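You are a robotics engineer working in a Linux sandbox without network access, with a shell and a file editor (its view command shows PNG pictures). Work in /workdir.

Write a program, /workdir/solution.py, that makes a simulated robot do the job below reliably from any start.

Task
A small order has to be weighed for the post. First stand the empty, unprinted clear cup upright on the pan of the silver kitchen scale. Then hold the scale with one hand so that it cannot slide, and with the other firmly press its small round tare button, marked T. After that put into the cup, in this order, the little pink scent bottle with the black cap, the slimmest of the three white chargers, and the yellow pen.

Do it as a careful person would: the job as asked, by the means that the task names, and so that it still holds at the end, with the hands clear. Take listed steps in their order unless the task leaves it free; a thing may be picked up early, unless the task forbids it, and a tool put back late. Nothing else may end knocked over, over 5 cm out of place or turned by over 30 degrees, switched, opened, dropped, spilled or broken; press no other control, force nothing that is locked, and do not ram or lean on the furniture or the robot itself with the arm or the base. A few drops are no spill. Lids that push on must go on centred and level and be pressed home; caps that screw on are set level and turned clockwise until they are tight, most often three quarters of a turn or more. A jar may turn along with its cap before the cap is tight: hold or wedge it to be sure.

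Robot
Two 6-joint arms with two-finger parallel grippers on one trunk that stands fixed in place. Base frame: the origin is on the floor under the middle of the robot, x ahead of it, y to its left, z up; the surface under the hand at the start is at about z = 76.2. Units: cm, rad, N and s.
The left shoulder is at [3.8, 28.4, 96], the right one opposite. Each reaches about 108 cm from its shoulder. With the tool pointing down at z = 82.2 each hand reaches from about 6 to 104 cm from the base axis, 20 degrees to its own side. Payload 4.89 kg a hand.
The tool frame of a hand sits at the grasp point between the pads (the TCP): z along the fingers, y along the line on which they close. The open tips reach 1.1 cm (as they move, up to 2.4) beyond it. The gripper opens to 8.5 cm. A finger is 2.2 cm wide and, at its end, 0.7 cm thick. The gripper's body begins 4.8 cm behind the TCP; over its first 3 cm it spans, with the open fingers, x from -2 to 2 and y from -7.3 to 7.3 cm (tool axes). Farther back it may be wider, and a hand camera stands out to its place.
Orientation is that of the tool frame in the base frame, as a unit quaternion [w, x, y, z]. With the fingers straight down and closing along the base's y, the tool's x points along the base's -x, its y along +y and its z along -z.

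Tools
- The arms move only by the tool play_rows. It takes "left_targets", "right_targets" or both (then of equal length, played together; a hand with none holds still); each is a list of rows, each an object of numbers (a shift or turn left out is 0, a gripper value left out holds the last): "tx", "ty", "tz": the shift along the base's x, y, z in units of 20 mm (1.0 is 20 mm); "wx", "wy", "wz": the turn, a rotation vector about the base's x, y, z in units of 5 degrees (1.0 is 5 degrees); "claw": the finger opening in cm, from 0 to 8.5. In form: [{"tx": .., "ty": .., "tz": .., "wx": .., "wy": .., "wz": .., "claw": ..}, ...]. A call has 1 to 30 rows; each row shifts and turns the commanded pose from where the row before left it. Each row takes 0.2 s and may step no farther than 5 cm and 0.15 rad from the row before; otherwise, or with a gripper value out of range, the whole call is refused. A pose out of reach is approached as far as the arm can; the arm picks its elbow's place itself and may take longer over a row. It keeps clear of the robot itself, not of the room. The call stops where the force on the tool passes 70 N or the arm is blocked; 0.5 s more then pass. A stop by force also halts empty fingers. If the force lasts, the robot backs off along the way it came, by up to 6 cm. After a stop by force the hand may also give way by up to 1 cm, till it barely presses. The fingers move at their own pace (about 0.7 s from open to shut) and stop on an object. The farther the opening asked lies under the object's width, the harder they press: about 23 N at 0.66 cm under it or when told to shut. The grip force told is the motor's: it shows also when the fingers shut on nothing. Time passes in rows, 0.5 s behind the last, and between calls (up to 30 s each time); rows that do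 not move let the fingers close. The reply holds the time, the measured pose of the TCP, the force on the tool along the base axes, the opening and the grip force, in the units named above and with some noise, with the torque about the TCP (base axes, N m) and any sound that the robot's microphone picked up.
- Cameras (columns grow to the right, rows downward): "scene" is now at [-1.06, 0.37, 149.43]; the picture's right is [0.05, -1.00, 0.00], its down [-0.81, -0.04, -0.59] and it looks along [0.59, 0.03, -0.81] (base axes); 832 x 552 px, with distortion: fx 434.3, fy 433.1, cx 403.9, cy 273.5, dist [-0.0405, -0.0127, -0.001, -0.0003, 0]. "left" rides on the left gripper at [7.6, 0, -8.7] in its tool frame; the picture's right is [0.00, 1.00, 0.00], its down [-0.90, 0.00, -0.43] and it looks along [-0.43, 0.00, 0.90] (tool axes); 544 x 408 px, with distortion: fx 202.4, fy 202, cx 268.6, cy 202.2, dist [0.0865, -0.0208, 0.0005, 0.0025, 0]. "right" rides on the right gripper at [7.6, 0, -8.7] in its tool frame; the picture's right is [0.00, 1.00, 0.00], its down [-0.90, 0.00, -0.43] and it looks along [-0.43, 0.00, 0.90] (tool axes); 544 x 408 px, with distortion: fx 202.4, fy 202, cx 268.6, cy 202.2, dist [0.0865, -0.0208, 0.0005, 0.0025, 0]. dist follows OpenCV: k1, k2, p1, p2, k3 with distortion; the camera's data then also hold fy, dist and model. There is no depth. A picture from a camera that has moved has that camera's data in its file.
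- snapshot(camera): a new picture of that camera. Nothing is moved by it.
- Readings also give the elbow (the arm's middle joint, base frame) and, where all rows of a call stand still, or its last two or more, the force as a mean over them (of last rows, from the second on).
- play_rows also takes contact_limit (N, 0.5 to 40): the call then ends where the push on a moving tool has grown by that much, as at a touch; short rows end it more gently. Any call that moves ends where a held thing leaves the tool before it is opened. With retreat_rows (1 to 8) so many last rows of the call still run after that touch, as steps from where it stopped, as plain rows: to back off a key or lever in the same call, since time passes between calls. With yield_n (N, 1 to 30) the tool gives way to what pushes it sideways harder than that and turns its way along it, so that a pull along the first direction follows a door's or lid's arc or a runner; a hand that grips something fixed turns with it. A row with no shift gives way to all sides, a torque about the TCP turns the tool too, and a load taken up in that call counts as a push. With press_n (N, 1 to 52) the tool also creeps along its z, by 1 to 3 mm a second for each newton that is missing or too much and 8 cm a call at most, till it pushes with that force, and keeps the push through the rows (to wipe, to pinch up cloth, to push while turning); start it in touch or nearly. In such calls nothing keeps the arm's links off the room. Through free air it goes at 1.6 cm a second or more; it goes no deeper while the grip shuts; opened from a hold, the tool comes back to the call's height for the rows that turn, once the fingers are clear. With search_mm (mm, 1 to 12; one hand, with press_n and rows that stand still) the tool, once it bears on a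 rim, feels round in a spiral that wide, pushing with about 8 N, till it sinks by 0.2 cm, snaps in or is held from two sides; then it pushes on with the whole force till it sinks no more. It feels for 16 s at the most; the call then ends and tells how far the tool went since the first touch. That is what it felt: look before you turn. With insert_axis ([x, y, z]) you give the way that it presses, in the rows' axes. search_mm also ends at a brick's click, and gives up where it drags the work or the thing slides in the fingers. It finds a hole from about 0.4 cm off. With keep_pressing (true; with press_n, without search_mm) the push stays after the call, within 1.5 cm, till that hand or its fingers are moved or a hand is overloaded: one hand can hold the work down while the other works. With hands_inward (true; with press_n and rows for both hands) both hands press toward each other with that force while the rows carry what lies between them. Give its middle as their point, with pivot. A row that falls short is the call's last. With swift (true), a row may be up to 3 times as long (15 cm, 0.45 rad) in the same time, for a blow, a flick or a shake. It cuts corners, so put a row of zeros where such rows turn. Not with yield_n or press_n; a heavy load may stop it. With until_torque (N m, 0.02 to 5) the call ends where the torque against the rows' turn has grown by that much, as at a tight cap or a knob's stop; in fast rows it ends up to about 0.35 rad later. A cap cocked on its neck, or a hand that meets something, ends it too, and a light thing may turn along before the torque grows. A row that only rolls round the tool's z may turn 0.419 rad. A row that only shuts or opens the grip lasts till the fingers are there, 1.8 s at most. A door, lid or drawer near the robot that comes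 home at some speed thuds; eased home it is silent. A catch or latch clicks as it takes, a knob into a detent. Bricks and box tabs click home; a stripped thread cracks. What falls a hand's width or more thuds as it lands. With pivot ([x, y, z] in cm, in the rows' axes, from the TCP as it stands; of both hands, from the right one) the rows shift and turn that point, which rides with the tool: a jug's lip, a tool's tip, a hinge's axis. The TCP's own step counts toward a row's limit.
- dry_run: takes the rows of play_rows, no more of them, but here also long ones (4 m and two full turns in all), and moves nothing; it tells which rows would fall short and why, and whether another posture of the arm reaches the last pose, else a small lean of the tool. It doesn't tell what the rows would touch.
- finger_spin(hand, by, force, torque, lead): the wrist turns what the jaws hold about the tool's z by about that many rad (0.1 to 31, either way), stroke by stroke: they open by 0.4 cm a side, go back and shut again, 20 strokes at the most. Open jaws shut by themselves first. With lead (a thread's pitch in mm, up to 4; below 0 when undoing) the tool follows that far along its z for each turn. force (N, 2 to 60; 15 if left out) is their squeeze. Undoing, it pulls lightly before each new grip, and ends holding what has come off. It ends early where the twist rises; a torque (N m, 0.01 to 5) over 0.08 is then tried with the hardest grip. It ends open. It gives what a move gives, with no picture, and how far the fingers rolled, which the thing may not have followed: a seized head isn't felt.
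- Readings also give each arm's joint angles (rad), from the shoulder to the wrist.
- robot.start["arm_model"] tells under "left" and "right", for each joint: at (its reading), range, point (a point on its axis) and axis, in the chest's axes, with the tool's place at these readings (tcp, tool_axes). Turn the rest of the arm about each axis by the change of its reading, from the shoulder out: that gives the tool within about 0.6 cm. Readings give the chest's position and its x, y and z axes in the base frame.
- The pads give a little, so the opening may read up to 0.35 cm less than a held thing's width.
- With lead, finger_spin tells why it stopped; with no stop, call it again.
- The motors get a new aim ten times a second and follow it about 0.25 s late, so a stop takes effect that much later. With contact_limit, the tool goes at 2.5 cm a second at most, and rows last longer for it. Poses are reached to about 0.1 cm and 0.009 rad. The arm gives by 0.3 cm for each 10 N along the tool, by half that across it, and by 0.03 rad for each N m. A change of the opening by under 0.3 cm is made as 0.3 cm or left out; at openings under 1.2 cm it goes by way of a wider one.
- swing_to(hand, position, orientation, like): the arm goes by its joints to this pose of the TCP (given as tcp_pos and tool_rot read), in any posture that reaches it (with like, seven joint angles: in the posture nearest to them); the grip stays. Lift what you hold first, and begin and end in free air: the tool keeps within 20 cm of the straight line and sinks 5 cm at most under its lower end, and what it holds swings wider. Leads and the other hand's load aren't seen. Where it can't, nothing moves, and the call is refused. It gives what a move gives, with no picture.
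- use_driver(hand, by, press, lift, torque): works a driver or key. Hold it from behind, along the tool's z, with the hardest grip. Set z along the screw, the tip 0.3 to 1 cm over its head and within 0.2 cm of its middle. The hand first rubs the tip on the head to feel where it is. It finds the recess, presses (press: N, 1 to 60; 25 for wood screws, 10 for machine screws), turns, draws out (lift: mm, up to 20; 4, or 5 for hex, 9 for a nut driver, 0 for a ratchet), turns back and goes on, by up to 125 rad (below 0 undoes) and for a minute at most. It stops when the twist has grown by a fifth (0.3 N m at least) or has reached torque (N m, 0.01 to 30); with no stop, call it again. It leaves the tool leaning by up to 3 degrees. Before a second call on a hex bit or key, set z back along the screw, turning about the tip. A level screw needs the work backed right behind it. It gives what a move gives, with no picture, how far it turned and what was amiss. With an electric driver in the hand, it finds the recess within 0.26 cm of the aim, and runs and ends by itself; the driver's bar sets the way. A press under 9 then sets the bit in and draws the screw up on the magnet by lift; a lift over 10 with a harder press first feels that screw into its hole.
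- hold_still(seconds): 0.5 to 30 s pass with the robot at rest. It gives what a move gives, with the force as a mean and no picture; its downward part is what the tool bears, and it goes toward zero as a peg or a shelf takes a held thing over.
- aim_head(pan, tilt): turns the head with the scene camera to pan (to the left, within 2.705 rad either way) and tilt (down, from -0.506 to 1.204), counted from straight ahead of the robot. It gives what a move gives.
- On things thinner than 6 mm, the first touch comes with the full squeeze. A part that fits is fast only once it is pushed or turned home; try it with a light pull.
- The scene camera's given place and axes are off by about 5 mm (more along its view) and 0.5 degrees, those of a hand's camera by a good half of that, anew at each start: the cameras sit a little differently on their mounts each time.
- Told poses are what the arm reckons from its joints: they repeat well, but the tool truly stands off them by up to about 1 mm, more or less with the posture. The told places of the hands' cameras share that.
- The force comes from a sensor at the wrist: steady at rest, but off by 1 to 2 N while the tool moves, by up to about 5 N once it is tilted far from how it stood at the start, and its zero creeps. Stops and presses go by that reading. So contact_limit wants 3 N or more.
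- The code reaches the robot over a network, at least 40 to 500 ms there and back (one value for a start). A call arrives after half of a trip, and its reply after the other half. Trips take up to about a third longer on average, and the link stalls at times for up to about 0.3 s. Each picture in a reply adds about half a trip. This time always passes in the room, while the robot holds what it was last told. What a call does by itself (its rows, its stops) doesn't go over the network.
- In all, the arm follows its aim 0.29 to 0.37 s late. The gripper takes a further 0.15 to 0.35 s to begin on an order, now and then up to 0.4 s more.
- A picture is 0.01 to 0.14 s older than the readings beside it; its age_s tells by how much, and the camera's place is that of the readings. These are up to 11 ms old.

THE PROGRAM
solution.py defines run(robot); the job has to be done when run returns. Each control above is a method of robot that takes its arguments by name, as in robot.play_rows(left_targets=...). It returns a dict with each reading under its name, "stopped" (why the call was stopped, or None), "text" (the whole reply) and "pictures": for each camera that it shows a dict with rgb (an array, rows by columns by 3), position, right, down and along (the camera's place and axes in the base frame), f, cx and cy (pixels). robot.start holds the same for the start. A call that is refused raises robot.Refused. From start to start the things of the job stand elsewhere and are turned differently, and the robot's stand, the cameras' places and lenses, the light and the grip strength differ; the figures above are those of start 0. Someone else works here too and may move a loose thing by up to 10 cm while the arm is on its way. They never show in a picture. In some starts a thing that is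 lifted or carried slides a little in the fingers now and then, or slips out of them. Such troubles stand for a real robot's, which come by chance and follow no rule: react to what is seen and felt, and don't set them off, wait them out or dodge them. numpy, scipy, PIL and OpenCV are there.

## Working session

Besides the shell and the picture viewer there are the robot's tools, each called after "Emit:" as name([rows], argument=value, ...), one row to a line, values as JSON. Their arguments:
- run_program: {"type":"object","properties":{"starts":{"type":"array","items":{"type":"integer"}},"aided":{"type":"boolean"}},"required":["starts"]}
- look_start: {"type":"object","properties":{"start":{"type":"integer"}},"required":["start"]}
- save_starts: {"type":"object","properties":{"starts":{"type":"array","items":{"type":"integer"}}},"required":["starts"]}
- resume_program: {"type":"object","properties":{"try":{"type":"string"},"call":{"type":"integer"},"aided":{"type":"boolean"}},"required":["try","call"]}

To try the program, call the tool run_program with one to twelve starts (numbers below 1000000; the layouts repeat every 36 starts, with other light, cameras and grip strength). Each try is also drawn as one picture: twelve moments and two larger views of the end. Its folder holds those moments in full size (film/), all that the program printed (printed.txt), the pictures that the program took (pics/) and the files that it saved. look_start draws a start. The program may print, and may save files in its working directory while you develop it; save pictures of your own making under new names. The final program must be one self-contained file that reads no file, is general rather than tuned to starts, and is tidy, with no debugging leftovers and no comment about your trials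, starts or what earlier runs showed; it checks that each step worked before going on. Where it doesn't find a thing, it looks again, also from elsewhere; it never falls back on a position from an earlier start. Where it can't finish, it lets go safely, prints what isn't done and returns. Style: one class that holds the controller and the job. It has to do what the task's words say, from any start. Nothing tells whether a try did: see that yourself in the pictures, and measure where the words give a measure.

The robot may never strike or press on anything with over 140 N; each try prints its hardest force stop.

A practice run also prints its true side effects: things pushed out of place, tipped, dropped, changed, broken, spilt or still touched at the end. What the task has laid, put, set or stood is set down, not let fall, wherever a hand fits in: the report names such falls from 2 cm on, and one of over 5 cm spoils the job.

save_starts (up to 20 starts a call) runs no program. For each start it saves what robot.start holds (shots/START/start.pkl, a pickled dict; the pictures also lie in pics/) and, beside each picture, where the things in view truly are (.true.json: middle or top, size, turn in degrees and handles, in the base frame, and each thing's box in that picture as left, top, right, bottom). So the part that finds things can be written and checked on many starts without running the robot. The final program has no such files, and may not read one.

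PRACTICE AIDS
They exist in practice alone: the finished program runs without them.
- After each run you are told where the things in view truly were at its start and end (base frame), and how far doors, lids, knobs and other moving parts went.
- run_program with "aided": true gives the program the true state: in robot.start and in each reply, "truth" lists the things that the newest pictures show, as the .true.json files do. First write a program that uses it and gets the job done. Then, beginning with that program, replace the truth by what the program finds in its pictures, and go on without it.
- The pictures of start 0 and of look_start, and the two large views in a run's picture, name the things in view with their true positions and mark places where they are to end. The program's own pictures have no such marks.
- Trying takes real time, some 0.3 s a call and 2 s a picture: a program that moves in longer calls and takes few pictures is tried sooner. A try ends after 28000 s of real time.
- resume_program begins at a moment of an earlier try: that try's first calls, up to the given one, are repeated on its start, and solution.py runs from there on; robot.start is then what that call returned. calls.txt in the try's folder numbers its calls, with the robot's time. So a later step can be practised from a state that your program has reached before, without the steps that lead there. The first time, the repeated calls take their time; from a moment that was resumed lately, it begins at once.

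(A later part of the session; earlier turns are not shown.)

```bash
cd /workdir && sed -n 1,450p job.py
```

```text
"""Weigh a small order: stand the clear cup on the scale, tare the scale, then fill the cup.

Lengths are in cm and places in the robot's base frame; headings and tilts are in degrees.
A pose is a position and a matrix whose columns are the axes of the thing or tool.
A ball is a row (x, y, z, radius); hands, arms and held things are modelled by balls.
"""
import itertools
from contextlib import suppress
from functools import partial
from types import SimpleNamespace as Record

import cv2
import numpy as np
from scipy import ndimage
from scipy.optimize import least_squares, minimize
from scipy.spatial import cKDTree
from scipy.spatial.distance import cdist
from scipy.spatial.transform import Rotation

UP = np.array([0.0, 0.0, 1.0])
SIDE = {"left": 1, "right": -1}
OTHER = {"left": "right", "right": "left"}
HAND_CAMERA = np.array([7.6, 0.0, -8.7])
WIDE_OPEN = 8.5
TABLE = 76.2
CRUISE = 105.0
TRUNK_EDGE = (16.5, 80.0)  # x and z of the front edge of the plate that the trunk stands on
WORK_AREA = np.array([[14.0, -80.0], [112.0, 80.0]])
TRIES = 6

CUP, SCALE = "clear cup", "scale"
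BOTTLE, CHARGER, PEN = "pink scent bottle", "slim white charger", "yellow pen"
ORDER = (BOTTLE, CHARGER, PEN)

# The cup: its height, the thickness of its floor, and its radii.
CUP_HEIGHT, CUP_FLOOR = 13.35, 0.4
CUP_RIM, CUP_MOUTH, CUP_FOOT = 5.3, 5.0, 3.1

# The scale: places on it, from the middle of its top.
SCALE_TOP = TABLE + 1.8
SCALE_HALF = (8.5, 11.0)
PAN, DISPLAY, BUTTON, CORNER = (0, 1.8, 0), (0, -8.7, 0), (5.4, -8.7, 0.3), (-6.3, -8.7, 0)

# Things as rounded prisms along their own z:
# (half width, half depth, corner radius, bottom, top, shift along y, colour, weight).
PARTS = {
    SCALE: [(*SCALE_HALF, 2.0, -0.3, 0.0, 0, "grey", 1.0)],
    BOTTLE: [(1.25, 1.25, 1.25, -3.0, 3.0, 0, "pink", 1.0), (1.2, 1.2, 1.2, 3.0, 5.2, 0, "dark", 0.5)],
    CHARGER: [(1.0, 1.3, 0.45, -2.15, 2.15, 0, "white", 1.0),
              (0.3, 0.06, 0.03, 2.3, 3.8, -0.63, "white", 0.15),
              (0.3, 0.06, 0.03, 2.3, 3.8, 0.63, "white", 0.15)],
    PEN: [(0.56, 0.56, 0.56, -2.35, 2.35, 0, "yellow", 1.0), (0.5, 0.5, 0.5, -6.0, -2.35, 0, "white", 0.35)],
}
ITEMS = {
    BOTTLE: Record(colour="pink", radius=1.25, ends=(-3.0, 5.2), inset=1.2),
    CHARGER: Record(colour="white", radius=1.3, ends=(-2.2, 3.8)),
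    PEN: Record(colour="yellow", radius=0.55, ends=(-13.15, 2.35), inset=2.4),
}
# The step in a colour map that counts as half an edge.
SOFTNESS = {"pink": 0.8, "yellow": 0.8, "white": 0.15, "dark": 0.4, "grey": 0.6}
# Scores that are believed at once, and scores that are believed if nothing better turns up.
SURE = {CUP: 0.33, SCALE: 0.62, BOTTLE: 0.55, CHARGER: 0.68, PEN: 0.66}
FAIR = {CUP: 0.26, SCALE: 0.55, BOTTLE: 0.36, CHARGER: 0.48, PEN: 0.5}
# Scores from which a single view is believed when it shows a thing in a new place.
MOVED = {CUP: 0.38, SCALE: 0.52}


class Weighing:
    """Controls both arms and their cameras, and does the job."""

    def __init__(self, robot):
        self.robot = robot
        self.state = robot.start
        self.mount = {camera: np.zeros(6) for camera in robot.start["pictures"]}
        self.gain = {}
        self.album = []
        self.scene = None
        self.clouds = []
        self.known = {}
        self.trail = {name: [] for name in SURE}
        self.dead_ends = []
        self.failed_grasps = []
        self.spots_in_cup = []
        self.untared = None
        self.reading = None
        self.load = None

    # ---------------------------------------------------------------- geometry

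    @staticmethod
    def unit(vectors):
        return vectors / np.maximum(np.linalg.norm(vectors, axis=-1, keepdims=True), 1e-9)

    @staticmethod
    def turn(axis, degrees=np.degrees(1)):
        """Rotation about a unit axis, or by a rotation vector if no angle is given."""
        return Rotation.from_rotvec(np.radians(degrees) * np.asarray(axis, float)).as_matrix()

    @staticmethod
    def level(heading):
        angle = np.radians(heading)
        return np.stack([np.cos(angle), np.sin(angle), np.zeros_like(angle)], -1)

    @staticmethod
    def bearing(vector):
        return np.degrees(np.arctan2(vector[1], vector[0]))

    @staticmethod
    def facing(heading, tilt=0):
        """Tool axes with the fingers down, tilted forward along the heading."""
        return Rotation.from_euler("ZY", [heading, -tilt], degrees=True).as_matrix() * [-1, 1, -1]

    @staticmethod
    def apart(first, second):
        return np.linalg.norm(np.asarray(first)[..., :2] - np.asarray(second)[..., :2], axis=-1)

    @staticmethod
    def placed(balls, position, axes):
        return np.c_[balls[:, :3] @ axes.T + position, balls[:, 3]]

    @staticmethod
    def grid(low, high, step, heights):
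        spans = np.arange(low[0], high[0], step), np.arange(low[1], high[1], step), heights
        return np.stack(np.meshgrid(*spans, indexing="ij"), -1).astype(np.float32)

    @staticmethod
    def disc(size):
        return cv2.getStructuringElement(cv2.MORPH_ELLIPSE, (int(size) | 1,) * 2)

    @staticmethod
    def climb(score, steps, effort):
        """The best score near zero, and the arguments that give it."""
        simplex = np.vstack([np.zeros(len(steps)), np.diag(steps)])
        options = {"initial_simplex": simplex, "maxfev": effort, "xatol": 0.008, "fatol": 0.002}
        result = minimize(lambda x: -score(x), simplex[0], method="Nelder-Mead", options=options)
        return -result.fun, result.x

    def frame(self, z_axis, y_axis):
        y_axis = self.unit(y_axis - (y_axis @ z_axis) * z_axis)
        return np.c_[np.cross(y_axis, z_axis), y_axis, z_axis]

    def on_scale(self, place):
        return self.known[SCALE].centre + self.known[SCALE].axes @ place

    def over_scale(self, points):
        return (abs((points - self.known[SCALE].centre) @ self.known[SCALE].axes)[..., :2] < SCALE_HALF).all(-1)

    # ---------------------------------------------------------------- the robot's body

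    def pose(self, hand):
        w, x, y, z = self.state[hand + "_tool_rot"]
        return np.array(self.state[hand + "_tcp_pos"], float), Rotation.from_quat([x, y, z, w]).as_matrix()

    @staticmethod
    def shoulder(hand):
        return np.array([6.0, 42.0 * SIDE[hand], 96.0])

    def arm(self, hand, position, axes):
        """The posture in which an arm holds a tool pose, and whether it can."""
        shoulder, upper, fore = self.shoulder(hand), 42.5, 39.2
        wrist = position - 24.2 * axes[:, 2]
        sweep = np.radians(self.bearing(wrist - shoulder))
        sweep += SIDE[hand] * np.arcsin(13.4 / max(13.4, self.apart(wrist, shoulder)))
        outward = self.level(np.degrees(sweep))
        link = self.unit(np.cross(axes[:, 2], np.cross(UP, outward)))
        bend = wrist - 10 * link
        twist = np.arctan2(-link @ axes[:, 1], -link @ axes[:, 0])
        out, up = (bend - shoulder) @ outward, (bend - shoulder)[2]
        span = np.hypot(out, up)
        rise = np.arctan2(up, out) + np.arccos(np.clip((upper**2 + span**2 - fore**2) / (2 * upper * span), -1, 1))
        elbow = shoulder + upper * (np.cos(rise) * outward + np.sin(rise) * UP)
        joints = [elbow, shoulder + out * outward + up * UP, bend, wrist]
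        clear_of_upper_arms = all(self.apart(point, (-8, 43 * SIDE[hand])) > 33
                                  and self.apart(point, (6, -32 * SIDE[hand])) > 20 for point in (position, wrist))
        fits = 16 < span < 80.3 and abs(twist) < 2.85 and clear_of_upper_arms
        return Record(fits=fits, sweep=sweep, twist=twist, joints=joints)

    @staticmethod
    def tip(opening):
        """How far the finger tips reach beyond the TCP."""
        return 2.4 - 0.014 * opening**2

    def hand_balls(self, opening):
        tip, half = self.tip(opening), opening / 2
        balls = [(0, 0, z, 4) for z in (-11, -14, -17, -20)] + [(5, 0, -11, 2)]
        for side in (-1, 1):
            balls += [(x, side * (half + 0.35), tip - 0.35, 0.35) for x in (-0.75, 0, 0.75)]
            balls += [(x, side * (half + 0.65), tip - back, 0.6) for x in (-0.5, 0.5) for back in (1.2, 2.2, 3.2)]
            for x in (-1, 1):
                knuckle = (0.6 * x, side * (5 + 0.15 * opening), -6.2 - 0.3 * opening, 1.15)
                balls += list(np.linspace((0.1 * x, side * (half + 1.9), tip - 5.1, 1.15), knuckle, 4))
            balls += [(0, 2.5 * side, -7, 2), (-3.6, 1.5 * side, -10, 2), (8.1, side, -9.8, 2)]
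        return np.array(balls)

    def limb_balls(self, hand, position, axes):
        """The shut hand with its wrist and forearm."""
        joints = self.arm(hand, position, axes).joints
        links = np.vstack([np.linspace(*ends, count) for *ends, count in zip(joints, joints[1:], (8, 3, 3))])
        return np.vstack([self.placed(self.hand_balls(0), position, axes), np.c_[links, np.full(len(links), 6.0)]])

    def hand_for(self, *places):
        return min(SIDE, key=lambda hand: sum(self.apart(place, self.shoulder(hand))**3 for place in places))

    # ---------------------------------------------------------------- motion

    def path(self, hand, start, goal, step):
        """Poses along a straight line. The tool leans over directly, and spins the way round that the wrist allows."""
        leans, headings, turns = [], [], []
        for position, axes in (start, goal):
            leans.append(np.arccos(min(1, -axes[2, 2])) * self.unit(np.cross(axes[:, 2], UP)))
            headings.append(self.bearing(self.turn(-leans[-1]) @ -axes[:, 0]))
            arm = self.arm(hand, position, axes)
            turns.append(np.degrees(arm.sweep + arm.twist))
        headings[1] += 360 * round((turns[1] - turns[0] - headings[1] + headings[0]) / 360)
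        angle = np.hypot(np.radians(headings[1] - headings[0]), np.linalg.norm(leans[1] - leans[0]))
        count = int(np.ceil(max(1, np.linalg.norm(goal[0] - start[0]) / step, angle / 0.12))) + 1
        stages = (np.linspace(*ends, count) for ends in ((start[0], goal[0]), leans, headings))
        return [(position, self.turn(lean) @ self.facing(heading)) for position, lean, heading in zip(*stages)]

    @staticmethod
    def rows(poses):
        rows = []
        for before, after in zip(poses, poses[1:]):
            spin = Rotation.from_matrix(after[1] @ before[1].T).as_rotvec(degrees=True)
            values = np.r_[(after[0] - before[0]) / 2, spin / 5].tolist()
            rows.append(dict(zip(("tx", "ty", "tz", "wx", "wy", "wz"), values)))
        return rows

    def can_go(self, legs, claw):
        """Whether the hands can take these legs (hand, position, axes) in turn, by the robot's own reckoning."""
        if any(hand == failed and np.linalg.norm(position - place) < 5 and np.linalg.norm(axes - turn) < 0.4
               for hand, position, axes in legs for failed, place, turn in self.dead_ends):
            return False
        now, targets = {hand: self.pose(hand) for hand in SIDE}, {hand: [] for hand, _, _ in legs}
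        for hand, *goal in legs:
            start, *poses = self.path(hand, now[hand], goal, 4.0)
            rows, now[hand] = self.rows([start] + poses[::-8][::-1]), goal
            for mover in targets:
                targets[mover] += [dict(row if mover == hand else {}, claw=float(claw)) for row in rows]
        reply = self.robot.dry_run(**{hand + "_targets": rows for hand, rows in targets.items()})
        return "fall short" not in reply["text"]

    def first_feasible(self, options):
        """The cheapest option whose legs the hands can take; the dearer ones are sampled ever more thinly."""
        options = sorted(options, key=lambda option: option.cost)
        for rank in np.unique(np.geomspace(1, len(options), 30).round().astype(int)) if options else ():
            if self.can_go(options[rank - 1].legs, options[rank - 1].claw):
                return options[rank - 1]
        raise RuntimeError("the arms cannot reach the place")

    def play(self, hand, rows, **options):
        """Play rows and tell whether they were stopped; raises if the load has left the fingers."""
        for first in range(0, len(rows), 30):
            self.state = self.robot.play_rows(**{hand + "_targets": rows[first:first + 30]}, **options)
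            if self.state["stopped"]:
                break
        load = self.load
        if load and load.hand == hand and (self.state[hand + "_opening"] < 0.3 * load.width
                                           or "held thing left" in str(self.state["stopped"])):
            self.load = None
            self.trail[load.name].insert(0, self.pose(hand)[0] * [1, 1, 0] + (TABLE + 2) * UP)
            raise RuntimeError(f"the {load.name} slipped out of the fingers")
        return bool(self.state["stopped"])

    def drive(self, hand, position, axes=None, claw=None, step=4.0, **options):
        """Go straight for a pose; gives the distance that is left."""
        start = self.pose(hand)
        rows = self.rows(self.path(hand, start, (position, start[1] if axes is None else axes), step))
        if claw is not None:
            rows[0]["claw"] = float(claw)
        self.play(hand, rows, **options)
        return np.linalg.norm(self.pose(hand)[0] - position)

    def move(self, hand, position, axes=None, claw=None, step=4.0):
        if self.drive(hand, position, axes, claw, step) > 1.5:
            self.dead_ends.append((hand, position, self.pose(hand)[1] if axes is None else axes))
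            raise RuntimeError(f"the {hand} hand did not get where it was sent")

    def feel(self, hand, position, step=0.6, force=4):
        """Creep toward a position until something is touched; gives the distance that is left."""
        return self.drive(hand, position, step=step, contact_limit=force)

    def rise(self, hand, height):
        """Go up to a height, or as near to it as the arm reaches; at full stretch it draws in a little."""
        position, axes = self.pose(hand)
        inward = self.unit((self.shoulder(hand) - position) * [1, 1, 0])
        tops = [np.r_[position[:2], height] + pull * inward for pull in range(4)]
        top = next((top for top in tops if self.arm(hand, top, axes).fits), tops[0])
        if position[2] < height - 0.5 and self.drive(hand, top, step=3.0) > 6:
            raise RuntimeError(f"the {hand} hand cannot rise")

    def travel(self, hand, position, axes, claw):
        """Go to a pose from above, over everything on the table."""
        self.rise(hand, CRUISE)
        self.move(hand, np.r_[position[:2], max(CRUISE, position[2])], axes, claw)
        if position[2] < CRUISE:
            self.move(hand, position, axes, step=3.0)

    def parking(self, hand):
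        return np.array([48.0, 52.0 * SIDE[hand], 112.0]), self.facing(0)

    def park(self, *hands):
        for hand in hands:
            if np.linalg.norm(self.pose(hand)[0] - self.parking(hand)[0]) > 1:
                self.travel(hand, *self.parking(hand), WIDE_OPEN)

    def grip(self, hand, opening):
        self.play(hand, [{"claw": float(opening)}, {}, {}])
        return self.state[hand + "_opening"]

    # ---------------------------------------------------------------- cameras

    def develop(self, camera, picture):
        """A view: the picture without distortion, the part of it that is usable, and its place."""
        lens = np.array([[picture["f"], 0, picture["cx"]], [0, picture["fy"], picture["cy"]], [0, 0, 1]])
        height, width = picture["rgb"].shape[:2]
        u, v = cv2.initUndistortRectifyMap(lens, np.array(picture["dist"]), None, lens, (width, height), cv2.CV_32FC1)
        usable = (u > 0) & (u < width - 1) & (v > 0) & (v < height - 1)
        if camera in SIDE:
            between_fingers = (v < 335) & (abs(u - picture["cx"]) < 8 * self.state[camera + "_opening"] - 3)
            usable &= (v < 226) | between_fingers
        rgb = cv2.remap(np.asarray(picture["rgb"], np.uint8), u, v, cv2.INTER_CUBIC, borderMode=cv2.BORDER_REPLICATE)
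        told = np.array(picture["position"], float), np.array([picture[key] for key in ("right", "down", "along")])
        view = Record(camera=camera, rgb=rgb, usable=usable.astype(np.float32), lens=lens, told=told, maps={})
        return self.remount(view, self.mount[camera])

    def remount(self, view, mount):
        view.eye = view.told[0] + mount[:3] @ view.told[1]
        view.axes = self.turn(mount[3:]) @ view.told[1]
        return view

    def look(self, camera):
        return self.develop(camera, self.robot.snapshot(camera=camera)["pictures"][camera])

    @staticmethod
    def project(view, points):
        image = (points - view.eye) @ (view.lens @ view.axes).T
        return (image[..., :2] / np.maximum(image[..., 2:], 1e-3)).astype(np.float32)

    def rays(self, view, pixels):
        return self.unit(np.c_[pixels, np.ones(len(pixels))] @ np.linalg.inv(view.lens).T @ view.axes)

    @staticmethod
    def sample(image, pixels):
        table = np.asarray(pixels, np.float32).reshape(len(pixels), -1, 2)
        return cv2.remap(image, table, None, cv2.INTER_LINEAR).reshape(pixels.shape[:-1])

    def calibrate(self, camera, views):
        """Find how a hand's camera really sits on its mount, from features that its views share."""
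        sift = cv2.SIFT_create(1500, contrastThreshold=0.02)
        features = []
        for view in views:
            grey = (255 * (cv2.cvtColor(view.rgb, cv2.COLOR_RGB2GRAY) / 255)**0.7).astype(np.uint8)
            keys, marks = sift.detectAndCompute(grey, cv2.erode(view.usable.astype(np.uint8), np.ones((9, 9))))
            if len(keys) > 1:
                features.append((view, np.array([key.pt for key in keys]) - 0.25, marks))
        pairs = []
        for (one, pixels, marks), (two, others, other_marks) in itertools.combinations(features, 2):
            found = [best for best, second in cv2.BFMatcher().knnMatch(marks, other_marks, k=2)
                     if best.distance < 0.75 * second.distance]
            pairs.append((one, pixels[[m.queryIdx for m in found]], two, others[[m.trainIdx for m in found]]))

        def misses(mount):
            for view in views:
                self.remount(view, mount)
            return np.concatenate([
                200 * (self.unit(np.cross(two.eye - one.eye, self.rays(one, pixels))) * self.rays(two, others)).sum(1)
                for one, pixels, two, others in pairs])

        mount, spread = self.mount[camera], np.repeat([0.3, 0.005], 3)
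        for gate in (6, 1.5):
            good = abs(misses(mount)) < gate
            mount = least_squares(lambda x: np.r_[misses(x)[good], 0.4 * x / spread], mount,
                                  loss="soft_l1", f_scale=0.4, x_scale=spread).x
        self.mount[camera] = mount
        for view in views:
            self.remount(view, mount)

    def balance(self, camera, views):
        """Take a camera's colour cast and brightness from the wooden table top."""
        pixels = np.vstack([cv2.blur(view.rgb, (3, 3))[view.usable > 0][::7] for view in views]) + 4.0
        pixels = pixels[pixels.max(1) > 50]
        tints, wood = np.log(pixels[:, ::2] / pixels[:, 1:2]), np.array([0.65, -0.35])
        for _ in range(8):
            near = np.linalg.norm(tints - wood, axis=1) < 0.2
            wood = tints[near].mean(0)
        self.gain[camera] = np.exp([0.62 - wood[0], 0, -0.32 - wood[1]]) / np.median(pixels[near, 1])

    def colour(self, view, name):
        """A map of how much each pixel has a colour."""
        if name not in view.maps:
            smooth = cv2.GaussianBlur(view.rgb.astype(np.float32), (0, 0), 0.5) + 4
            red, green, blue = channels = np.moveaxis(smooth * self.gain[view.camera].astype(np.float32), 2, 0)
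            warm, cool, creamy = np.log(red / green), np.log(blue / green), np.maximum(green - blue, 0.01)

            def near(value, middle, spread):
                return 1 / (1 + ((value - middle) / spread)**4)

            view.maps[name] = {
                "pink": lambda: near(warm, 0.37, 0.15) * near(cool, 0.16, 0.13) * np.clip(4 * green - 1.2, 0, 1),
                "yellow": lambda: (np.clip(creamy / green / 0.75, 0, 1) * near((red - green) / creamy, 0.18, 0.22)
                                   * np.clip((green - 0.7) / 1.7, 0, 1)),
                "white": lambda: np.clip(np.log(2 * channels.min(0)) / 2.1, 0, 1.2),
                "dark": lambda: np.clip(np.log(1.9 / channels.max(0)) / 1.1, 0, 1),
                "grey": lambda: (np.clip((0.45 - (red - blue) / (red + blue)) / 0.35, 0, 1)
                                 * np.clip((0.42 - warm) / 0.3, 0, 1)),
                "wood": lambda: near(warm, 0.62, 0.25) * near(cool, -0.32, 0.25),
                "light": lambda: np.log(2 * blue) / 2.1,
            }[name]()
        return view.maps[name]

    def overview(self):
        self.park(*SIDE)
        view = self.look("scene")
        self.balance("scene", [view])
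        return view

    def survey(self):
        """Look the table over with both hands' cameras, and calibrate them on the way."""
        self.album = []
        for hand, side in SIDE.items():
            self.park(OTHER[hand])
            views = []
            for x, y, z, heading, tilt in ((54, 28, 110, 0, 10), (62, 8, 108, 55, 12), (76, 14, 113, 35, 28),
                                           (74, 28, 112, 0, 25), (68, 42, 110, -50, 15), (66, 28, 106, -105, 0)):
                self.travel(hand, np.array([x, y * side, z], float), self.facing(heading * side, tilt), WIDE_OPEN)
                views.append(self.look(hand))
            self.calibrate(hand, views)
            self.balance(hand, views)
            self.album += views
        self.scene = self.overview()

    def look_round(self, hand, place, aside=0, height=CRUISE):
        """Three views of a place from close together, which also give the heights around it."""
        self.park(OTHER[hand])
        far = self.apart(place, self.shoulder(hand))
        # Tall things stand at the back, so far places are looked at from the middle of the table only.
        if far > 100 or (far > 80 and aside < 0):
            return []
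        heading = self.bearing(place - self.shoulder(hand)) + SIDE[hand] * aside
        for tilt, ahead in itertools.product(np.arange(np.clip(0.6 * (far - 45), 0, 30), 56, 5), (0, 4, 8, 12)):
            axes = self.facing(heading, tilt)
            sight, eye = self.unit(axes @ [-0.2, 0, 1]), axes @ HAND_CAMERA
            middle = place + sight * (height + eye[2] - place[2]) / sight[2] - eye + [ahead, 0, 0]
            inward = -SIDE[hand] * axes[:, 1]
            legs = [(hand, middle + shift, axes) for shift in (5 * inward, -inward, 2 * inward - 5 * self.level(heading))]
            if all(self.arm(*leg).fits for leg in legs) and self.can_go(legs, WIDE_OPEN):
                break
        else:
            return []
```

```bash
cd /workdir && sed -n 450,880p job.py
```

```text
            return []
        stations = [station for _, station, _ in legs]
        if self.apart(self.pose(hand)[0], middle) > 8:
            self.travel(hand, stations[0], axes, WIDE_OPEN)
        else:
            self.rise(hand, height)
            self.move(hand, stations[0], axes, WIDE_OPEN)
        views = [self.look(hand)]
        for station in stations[1:]:
            self.move(hand, station, axes)
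            views.append(self.look(hand))
        self.clouds.append(self.stereo(views))
        return views

    def sweep(self, views):
        """Points on the surfaces that the first view shares with the other two, by a sweep of level planes."""
        def detail(view):
            light = np.log(cv2.GaussianBlur(view.rgb.astype(np.float32), (0, 0), 0.7) + 25)
            return (light - cv2.GaussianBlur(light, (0, 0), 3)) * view.usable[..., None]

        def plane(view, z):
            camera = view.lens @ view.axes
            return np.c_[camera[:, :2], camera @ (z * UP - view.eye)]

        def product(one, two):
            return cv2.blur(cv2.transform(one * two, np.ones((1, 3))), (7, 7))

        first, (base, *others) = views[0], map(detail, views)
        heights, energy = np.arange(TABLE - 1.2, min(CRUISE - 3, first.eye[2] - 7), 0.4), product(base, base)
        agreement = np.empty((len(heights), *energy.shape), np.float16)
        for index, z in enumerate(heights):
            warped = [cv2.warpPerspective(other, plane(first, z) @ np.linalg.inv(plane(view, z)), energy.shape[::-1])
                      for view, other in zip(views[1:], others)]
            one, two = (2 * product(base, other) / (energy + product(other, other) + 2e-4) for other in warped)
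            agreement[index] = 0.5 * np.minimum(one, two) + 0.25 * (one + two)
        layer, best = agreement.argmax(0), agreement.max(0)
        for index, scores in enumerate(agreement):
            scores[abs(layer - index) < 5] = -1
        good = (best > 0.7) & (best - agreement.max(0) > 0.12) & ((base**2).sum(2) > 0.4 * energy)
        good &= cv2.erode(first.usable, np.ones((7, 7))) > 0
        rays = self.rays(first, np.argwhere(good)[:, ::-1])
        return first.eye + rays * ((heights[layer[good]] - first.eye[2]) / rays[:, 2])[:, None]

    def stereo(self, views):
        """The surface points on which the sweeps from all three views agree."""
        clouds = [self.sweep(views[i:] + views[:i]) for i in range(3)]
        points = np.vstack(clouds)
        for cloud in clouds:
            points = points[cKDTree(cloud).query(points, 5, distance_upper_bound=0.6)[0][:, -1] < 0.6]
        return points

    # ---------------------------------------------------------------- matching shapes to views

    def shape(self, name, girth=1.0):
        """The corner points, colour and weight of each part of a thing."""
        rim = self.level(np.arange(11.25, 360, 22.5))
        parts = []
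        for width, depth, corner, bottom, top, shift, colour, weight in PARTS[name]:
            section = girth * (np.sign(rim) * [width - corner, depth - corner, 0] + corner * rim) + [0, shift, 0]
            parts.append((np.vstack([section + bottom * UP, section + top * UP]), colour, weight))
        return parts

    def probe(self, view, shape, centre, axes, slack):
        """All round the outline of each part of a thing: how sharply its colour ends there, how strong
        the colour is inside, whether the picture holds the place, and whether no other part hides it."""
        outlines = []
        for points, colour, _ in shape:
            points = points @ axes.T + centre
            hull = cv2.convexHull(self.project(view, points))[:, 0]
            edges = np.concatenate([hull[1:], hull[:1]]) - hull
            lengths = np.hypot(*edges.T) + 1e-6
            outlines.append((np.linalg.norm(points.mean(0) - view.eye), hull, edges, lengths,
                             edges[:, ::-1] * [1, -1] / lengths[:, None], colour))
        results = []
        for far, hull, edges, lengths, normals, colour in outlines:
            ends = np.cumsum(lengths)
            along = (np.arange(48) + 0.5) / 48 * ends[-1]
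            edge = np.searchsorted(ends, along)
            points = hull[edge] + edges[edge] * (1 - (ends[edge] - along) / lengths[edge])[:, None]
            thickness, gap = (hull * normals).sum(1) @ lengths / 2 / ends[-1], max(1.1, slack * view.lens[0, 0] / far)
            pixels = points + np.array([-min(gap, thickness), gap, -thickness])[:, None, None] * normals[edge]
            bare = np.ones(48, bool)
            for near, cover, _, _, outward, other_colour in outlines:
                if near < far and other_colour != colour:
                    bare &= (pixels[0] @ outward.T - (cover * outward).sum(1)).max(1) > 0
            inside, outside, core = self.sample(self.colour(view, colour), pixels)
            step = (1 + SOFTNESS[colour]) * (inside - outside) / (abs(inside - outside) + SOFTNESS[colour])
            results.append((step, np.minimum(core / 0.85, 1), self.sample(view.usable, pixels[1:2])[0] > 0.5, bare))
        return np.swapaxes(results, 0, 1)

    def match(self, views, shape, centre, axes, slack=0.0):
        """A smooth score, up to about 1, for how well a thing in a pose lies on what the views show."""
        step, core, usable, bare = np.stack([self.probe(view, shape, centre, axes, slack) for view in views], 1)
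        weights = np.array([[weight] for _, _, weight in shape])
        shown = weights * usable * bare
        quality = (shown * (0.7 * step + 0.3 * core)).sum() / (shown.sum() + 0.3 * 48 * weights.sum())
        return quality * (1 + 0.3 / len(views))

    def verdict(self, views, shape, centre, axes, slack=0.0):
        """A strict score from the three best views: the body has to be of one colour and bounded on all sides,
        and the lesser parts (cap, prongs, barrel) have to stand out as well."""
        scores = []
        for view in views:
            step, core, usable, bare = self.probe(view, shape, centre, axes, slack)
            step, core, count = step * usable * bare, core * usable * bare, bare.sum(1) + 1
            weakest = ndimage.uniform_filter1d(step[0] + 1 - bare[0], 7, mode="wrap").min()
            scores.append(step[0].sum() * core[0].sum() / count[0]**2 * np.interp(weakest, (0, 0.5), (0.7, 1))
                          * np.interp(step[1:].sum() / count[1:].sum(), (0.05, 0.35), (0.6, 1)))
        return np.mean(sorted(scores)[-3:])

    def fit(self, name, views, centre, axes, slacks, girth=1.0):
        """The pose near a given one in which a thing matches the views best."""
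        shape = self.shape(name, girth)
        free = np.diag([1, 1, 0, 0, 0, 0.1] if name == SCALE else [1, 1, 1, 0.5, 0.5, 0.5 * (name == CHARGER)])
        free = free[free.any(1)]

        def shifted(change):
            return centre + (change @ free)[:3], axes @ self.turn((change @ free)[3:])

        def merit(change):
            pose = shifted(change)
            tilt = np.arccos(min(1, abs(pose[1][2]).max())) if name == CHARGER else 0
            return self.match(views, shape, *pose, slack) - 0.12 * min(tilt, 0.4)

        for slack in slacks:
            best, change = self.climb(merit, np.full(len(free), 0.15 + slack), 45 * len(free))
            centre, axes = shifted(change)
        score = best if name == SCALE else self.verdict(views, shape, centre, axes, 0.2)
        return Record(score=score, merit=best, centre=centre, axes=axes, views=views)

    def rim_match(self, views, centres):
        """How much of a thin, even ring like the cup's rim is seen round each centre."""
        total = seen = 0
        for view in views:
            ring = self.project(view, centres[:, None] + CUP_RIM * self.level(np.arange(0, 360, 7.5)))
            normals = self.unit((np.roll(ring, 1, 1) - np.roll(ring, -1, 1))[..., ::-1] * [1, -1])
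            gap = np.maximum(2.2, 0.45 * view.lens[0, 0] / ((centres - view.eye) @ view.axes[2]))[:, None, None]
            bands = [self.sample(self.colour(view, "light"), ring + side * gap * normals) for side in (-1, 0, 1)]
            ridge = np.maximum(abs(bands[1] - (bands[0] + bands[2]) / 2) - 0.3 * abs(bands[0] - bands[2]), 0)
            rough = sum(abs(np.roll(band, 1, 1) - np.roll(band, -1, 1)) for band in bands)
            shown = self.sample(view.usable, ring)
            total += (ridge / (ridge + 0.02 + 0.5 * rough) * np.clip(5 * bands[1] - 1.2, 0, 1) * shown).sum(1)
            seen += shown.sum(1)
        return total / np.maximum(seen, 28 * min(len(views), 3))

    def button_match(self, views, centre, axes):
        """How clearly a dark disc is seen where a scale in this pose has its button."""
        middles = self.grid((-0.6, -0.6), (0.7, 0.7), 0.3, [0]).reshape(-1, 1, 3) + centre + axes @ BUTTON
        contrasts = []
        for view in views:
            inner, outer = (self.project(view, middles + r * self.level(np.arange(0, 360, 30))) for r in (0.65, 1.3))
            step = self.sample(self.colour(view, "light"), outer) - self.sample(self.colour(view, "light"), inner)
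            contrasts.append(np.percentile(step * self.sample(view.usable, outer), 25, axis=1).max())
        return max(contrasts)

    # ---------------------------------------------------------------- finding things

    @staticmethod
    def peaks(scores, count, radii):
        """Indices of the highest scores, no two within the radii of each other."""
        for _ in range(count):
            index = np.unravel_index(scores.argmax(), scores.shape)
            yield index
            scores[tuple(slice(max(0, i - radius), i + radius + 1) for i, radius in zip(index, radii))] = -np.inf

    def detect_cups(self, views, low, high, heights=(TABLE + CUP_HEIGHT, SCALE_TOP + CUP_HEIGHT)):
        """Upright cups, given by the middles of their rims."""
        centres = self.grid(low, high, 0.3, heights)
        chunks = np.array_split(centres.reshape(-1, 3), centres.size // 12000 + 1)
        scores = np.concatenate([self.rim_match(views, chunk) for chunk in chunks]).reshape(centres.shape[:3])
        free = np.eye(3)[:3 if len(views) > 1 else 2]
        for index in self.peaks(scores, 3, (12, 12, 1)):
            score, shift = self.climb(lambda x: self.rim_match(views, (centres[index] + x @ free)[None])[0],
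                                      np.full(len(free), 0.15), 80)
            yield Record(score=score, centre=centres[index] + shift @ free, axes=np.eye(3))

    def detect_scales(self, views, low, high):
        centres = self.grid(low - 16, high + 16, 0.5, [SCALE_TOP])[:, :, 0]
        pixels = [(view, self.project(view, centres)) for view in views]
        top = sum(self.sample(self.colour(view, "grey") * view.usable, place) for view, place in pixels)
        top /= sum(self.sample(view.usable, place) for view, place in pixels) + 0.01
        turns = [self.turn(UP, yaw) for yaw in range(0, 180, 6)]
        scores = []
        for axes in turns:
            outside = (abs(self.grid((-16, -16), (16.1, 16.1), 0.5, [0])[:, :, 0] @ axes)[..., :2] - SCALE_HALF).max(-1)
            zones = (0.5, outside < -2), (0.5, abs(outside + 1) <= 1), (-0.7, abs(outside - 1) < 1)
            scores.append(cv2.filter2D(top, -1, sum(weight * zone / zone.sum() for weight, zone in zones)))
        for yaw, *index in self.peaks(np.array(scores)[:, 32:-32, 32:-32], 3, (len(turns), 10, 10)):
            found = self.fit(SCALE, views, centres[32:, 32:][tuple(index)], turns[yaw], (0.8, 0.25, 0))
            before = self.known[SCALE].axes[:, 0] if SCALE in self.known else np.zeros(3)
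            found.axes = max((found.axes, found.axes * [-1, -1, 1]),
                             key=lambda axes: self.button_match(views, found.centre, axes) + 0.05 * axes[:, 0] @ before)
            yield found

    def blobs(self, name, view):
        """A map of the patches that have an item's colour and about its width."""
        size = ITEMS[name].radius * view.lens[0, 0] * -view.axes[2, 2] / (view.eye[2] - TABLE - 4)
        core = cv2.morphologyEx(cv2.blur(self.colour(view, ITEMS[name].colour), (3, 3)), cv2.MORPH_OPEN,
                                self.disc(1.2 * size))
        return cv2.GaussianBlur(cv2.morphologyEx(core, cv2.MORPH_TOPHAT, self.disc(4.5 * size)), (0, 0), 0.7 * size)

    def guesses(self, name, views, centre, slack):
        """Four distinct ways in which an item may lie or stand at a place; the best comes first."""
        turns = [self.frame(self.level(yaw), self.level(yaw + 90)) for yaw in range(0, 360, 20)]
        if name == CHARGER:
            turns += [axes @ self.turn(UP, 90) for axes in turns] + [self.turn(UP, yaw) for yaw in range(0, 180, 30)]
        else:
            turns += [self.turn(self.level(yaw), lean) for yaw in range(0, 360, 60) for lean in (17, 50)] + [np.eye(3)]
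        shape, chosen = self.shape(name), []
        for axes in sorted(turns, key=lambda axes: -self.match(views, shape, centre, axes, slack)):
            if all(abs(axes[2, 0] - other[2, 0]) > 0.9 or axes[:, 2] @ other[:, 2] < 0.8 for other in chosen):
                chosen.append(axes)
        return chosen[:4]

    def detect_items(self, name, views, low, high):
        centres = self.grid(low, high, 0.6, np.arange(TABLE + 0.5, TABLE + (17 if name == PEN else 9), 0.6))
        total = seen = 0
        for view in views:
            pixels = self.project(view, centres)
            shown = self.sample(view.usable, pixels)
            total, seen = total + np.sqrt(self.sample(self.blobs(name, view), pixels)) * shown, seen + shown
        rough = []
        for index in self.peaks(total / np.maximum(seen + 0.5, 3), 5 + len(views) // 3, (4, 4, 12)):
            centre = centres[index].astype(float)
            sighted = [view for view in views if self.sample(view.usable, self.project(view, centre[None])) > 0.5]
            sighted = sorted(sighted or views, key=lambda view: np.linalg.norm(view.eye - centre))[:5]
            rough.append(self.fit(name, sighted, centre, self.guesses(name, sighted, centre, 0.5)[0], (0.4, 0)))
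        for best in sorted(rough, key=lambda found: -found.score)[:3]:
            if best.score > 0.2:
                fits = [self.fit(name, best.views, best.centre, axes, (0.2, 0))
                        for axes in self.guesses(name, best.views, best.centre, 0.15)]
                best = max([best] + fits, key=lambda found: found.merit + 0.5 * found.score)
            # What a bulkier shape fits as well is one of the other chargers.
            if name == CHARGER and self.fit(name, best.views, best.centre, best.axes, (0.3, 0), 1.3).merit > best.merit:
                best.score *= 0.6
            yield best

    def detect(self, name, views, near=None, reach=14):
        """Likely poses of a thing in the views, near a place or anywhere; the best comes first."""
        low, high = WORK_AREA if near is None else (near[:2] - reach, near[:2] + reach)
        finder = {CUP: self.detect_cups, SCALE: self.detect_scales}.get(name, partial(self.detect_items, name))
        fits = sorted(finder(views, low, high), key=lambda found: -found.score)
        return [found for rank, found in enumerate(fits)
                if all(self.apart(found.centre, better.centre) > 2 for better in fits[:rank])]

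    def places(self, name):
        """Places where a thing may be, the likeliest first."""
        if name in self.known:
            yield self.known[name].centre
        if name in (CUP, SCALE):
            yield from (found.centre for found in self.detect(name, [self.overview()])[:2])
        elif self.trail[name]:
            scene, spots = self.overview(), self.grid(*WORK_AREA, 0.5, [TABLE + 2])[:, :, 0]
            gained = self.sample(self.blobs(name, scene) - self.blobs(name, self.scene), self.project(scene, spots))
            yield from (spots[index] for index in self.peaks(gained, 2, (20, 20)) if gained[index] > 0.08)
        else:
            yield from (found.centre for found in self.detect(name, self.album))
        yield from self.trail[name][:2]
        self.survey()
        yield from (found.centre for found in self.detect(name, self.album))
        yield None
        yield from self.grid((36, -48), (90, 49), 24, [TABLE + 2]).reshape(-1, 3)
        yield None

    def sight(self, name, place, aside):
        """The best fit for a thing in a close look at a place."""
        hand = self.hand_for(place, *([self.known[CUP].centre] if name in ITEMS else []))
        views = self.look_round(hand, place, aside) or self.look_round(OTHER[hand], place, aside)
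        found = self.detect(name, views, place)[0] if views else Record(score=0, centre=place)
        found.views, found.aside = views, aside
        return found

    def seek(self, name):
        """Find a thing with a hand's camera, from several sides and at further places if need be."""
        sightings = []
        for place in self.places(name):
            if place is None:
                best = max(sightings, key=lambda found: found.score)
                if best.score >= FAIR[name] and (found := self.sight(name, best.centre, best.aside)).score >= FAIR[name]:
                    self.known[name] = found
                    return found
                continue
            for aside in (0, 40, -40):
                found = self.sight(name, place, aside)
                sightings.append(found)
                if found.score >= SURE[name]:
                    self.known[name] = found
                    return found
                if found.score >= 0.7 * FAIR[name]:
                    place = found.centre
                elif len(sightings) > 3:
                    break
        raise LookupError(f"the {name} is nowhere to be seen")

    def track(self, name, view):
        """Bring the place of the cup or the scale up to date from one view; gives how far it has moved."""
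        old = self.known[name]
        if name == CUP:
            fits = list(self.detect_cups([view], old.centre - 12, old.centre + 12, [old.centre[2]]))
        else:
            fits = self.detect(name, [view], old.centre, 12) + [self.fit(name, [view], old.centre, old.axes, (0.25, 0))]

        def turned(fit):
            return np.linalg.norm(fit.axes[:, 0] - old.axes[:, 0])

        def stayed(fit):
            return self.apart(fit.centre, old.centre) < 1

        found = max(fits, key=lambda fit: fit.score + 0.08 * stayed(fit) - 0.2 * turned(fit))
        if found.score < (0.75 * FAIR[name] if stayed(found) else MOVED[name]):
            return np.inf
        self.known[name] = found
        return self.apart(found.centre, old.centre) + 10 * turned(found)

    # ---------------------------------------------------------------- the scale's display

    def ink(self, view):
        """The text on the display, seen squarely, with 20 pixels to the cm; the first index runs along the text."""
        patch = self.grid((-2.75, -1.0), (2.76, 1.16), 0.05, [0])[:, :, 0] + DISPLAY
        scale = self.fit(SCALE, [view], self.known[SCALE].centre, self.known[SCALE].axes, (0,))
        light = self.sample(self.colour(view, "light"), self.project(view, scale.centre + patch @ scale.axes.T))
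        return cv2.morphologyEx(light, cv2.MORPH_BLACKHAT, self.disc(23))

    def read_display(self, views):
        """The clearest picture of the display's text; where glare washes it out, it is looked at from the side."""
        best = max(map(self.ink, views), key=np.sum)
        for shift in (12, -12):
            if min(half.max() for half in np.array_split(best, 2)) > 0.24:
                break
            further = self.look_round(views[0].camera, self.on_scale(DISPLAY) + shift * views[0].axes[0] * [1, 1, 0])
            best = max([best, *map(self.ink, further)], key=np.sum)
        return best

    def shows_zero(self, ink):
        """Whether the text has changed and is as short as "0 g"; the cup alone takes two digits."""
        columns = np.nonzero(ink.max(1) > 0.5 * ink.max())[0]
        return np.ptp(columns) < 20 * 3.4 and self.differ(ink, self.untared)

    @staticmethod
    def differ(ink, earlier):
        """Whether two readings are unlike in any one character, when laid over each other as well as can be."""
        padded = np.pad(ink, 8, "edge")
        x, y = cv2.minMaxLoc(cv2.matchTemplate(padded, earlier, cv2.TM_CCOEFF_NORMED))[3]
        new, old = padded[y:y + ink.shape[0], x:x + ink.shape[1]] / ink.max(), earlier / earlier.max()
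        shared, of_new, of_old = (ndimage.uniform_filter1d(product.sum(1), 20) for product in (new * old, new**2, old**2))
        most = np.sqrt(abs(of_new * of_old))
        return ((most - shared) / (most + 0.2 * of_new.max())).max() > 0.11

    def inspect(self):
        """Look at the scale with the cup on it; gives the views."""
        for _ in range(3):
            display = self.on_scale(DISPLAY)
            views = self.look_round(self.hand_for(display), display)
            scales = self.detect(SCALE, views, display, 20) if views else []
            if scales and scales[0].score >= FAIR[SCALE]:
                self.known[SCALE] = scales[0]
                if self.apart(display, self.on_scale(DISPLAY)) < 4:
                    break
            else:
                views = self.seek(SCALE).views
        cup = self.detect(CUP, views, self.on_scale(PAN), 8)[0]
        if cup.score >= FAIR[CUP]:
            self.known[CUP] = cup
        else:
            self.seek(CUP)
        return views

    def cup_is_on_pan(self, tolerance):
        rim = self.known[CUP].centre
        return self.apart(rim, self.on_scale(PAN)) < tolerance and abs(rim[2] - SCALE_TOP - CUP_HEIGHT) < 0.9

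    # ---------------------------------------------------------------- room to move

    def item_balls(self, name):
        item = ITEMS[name]
        return np.linspace((0, 0, item.ends[0] + item.radius, item.radius),
                           (0, 0, item.ends[1] - item.radius, item.radius), 14)

    def height_map(self, name, cell):
        """The heights of everything but the named thing, on a grid over the work area."""
        points = np.vstack([self.clouds[-1]] + [cloud[cloud[:, 2] > TABLE + 9] for cloud in self.clouds[:-1]])
        rim = self.known[CUP].centre
        points = points[self.apart(points, rim) > CUP_RIM + (2.7 if name == CUP else 1.2)]
        if name in ITEMS:
            ends, found = ITEMS[name].ends, self.known[name]
            local = (points - found.centre) @ found.axes - np.mean(ends) * UP
            points = points[(abs(local) - [*PARTS[name][0][:2], np.ptp(ends) / 2]).max(1) > 0.7]
        cells = self.grid(*WORK_AREA, cell, [0])[:, :, 0]
        heights = np.full(cells.shape[:2], TABLE, np.float32)
        heights[self.over_scale(cells)] = SCALE_TOP
        if name != CUP:
            heights[self.apart(cells, rim) < CUP_RIM] = rim[2]
        index = np.clip(np.rint((points[:, :2] - WORK_AREA[0]) / cell), 0, np.array(heights.shape) - 1).astype(int)
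        np.maximum.at(heights, tuple(index.T), points[:, 2])
        # Of tall things the cameras see only a part, so these are taken to be wider.
        return np.maximum(heights, cv2.dilate(heights * (heights > TABLE + 19), self.disc(3 / cell)))

    def clearance(self, name, cell=0.35):
        """A function that gives the room round balls near a thing, negative where they cut into something."""
        heights = self.height_map(name, cell)
        corner = np.maximum((self.known[name].centre[:2] - 22 - WORK_AREA[0]) // cell, 0).astype(int)
        heights = heights[corner[0]:, corner[1]:][:int(44 / cell), :int(44 / cell)]
        free = np.arange(TABLE, CRUISE + 5, cell) > heights[..., None] + 0.01
        field = ndimage.distance_transform_edt(free, cell) - ndimage.distance_transform_edt(~free, cell) * 0.5
        origin = np.r_[WORK_AREA[0] + corner * cell, TABLE]

        def room(balls):
            return ndimage.map_coordinates(field, (balls[:, :3] - origin).T / cell, order=1, mode="nearest") - balls[:, 3]

        return room

    def bare_table(self):
        """For each square cm of the work area, how much it looks like bare wood."""
        cells = self.grid(*WORK_AREA, 1.0, [TABLE])[:, :, 0]
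        return self.sample(self.colour(self.scene, "wood"), self.project(self.scene, cells))

    def darkness(self, views):
        """For each square cm of the work area, how deep it lies in the part at the back where all views show
        only black at the height of a hand. Tall black things, which stereo misses, stand there."""
        cells = self.grid(*WORK_AREA, 1.0, [TABLE + 17])[:, :, 0]
        doubt = 0
        for view in views:
            pixels = self.project(view, cells)
            doubt += self.sample(view.usable, pixels) * (0.8 - self.sample(self.colour(view, "dark"), pixels))
        dark = (cv2.GaussianBlur(np.float32(doubt <= 0), (0, 0), 2) > 0.5) & (cells[..., 0] > 55)
        return np.float32(ndimage.distance_transform_edt(dark))

    def route(self, start, goal):
        """The point to go by so that a load stays over bare table as far as may be, and away from the table's edge."""
        cells = self.grid(*WORK_AREA, 1.0, [TABLE])[:, :, 0]
        bare = np.maximum(self.bare_table(), self.over_scale(cells))
```

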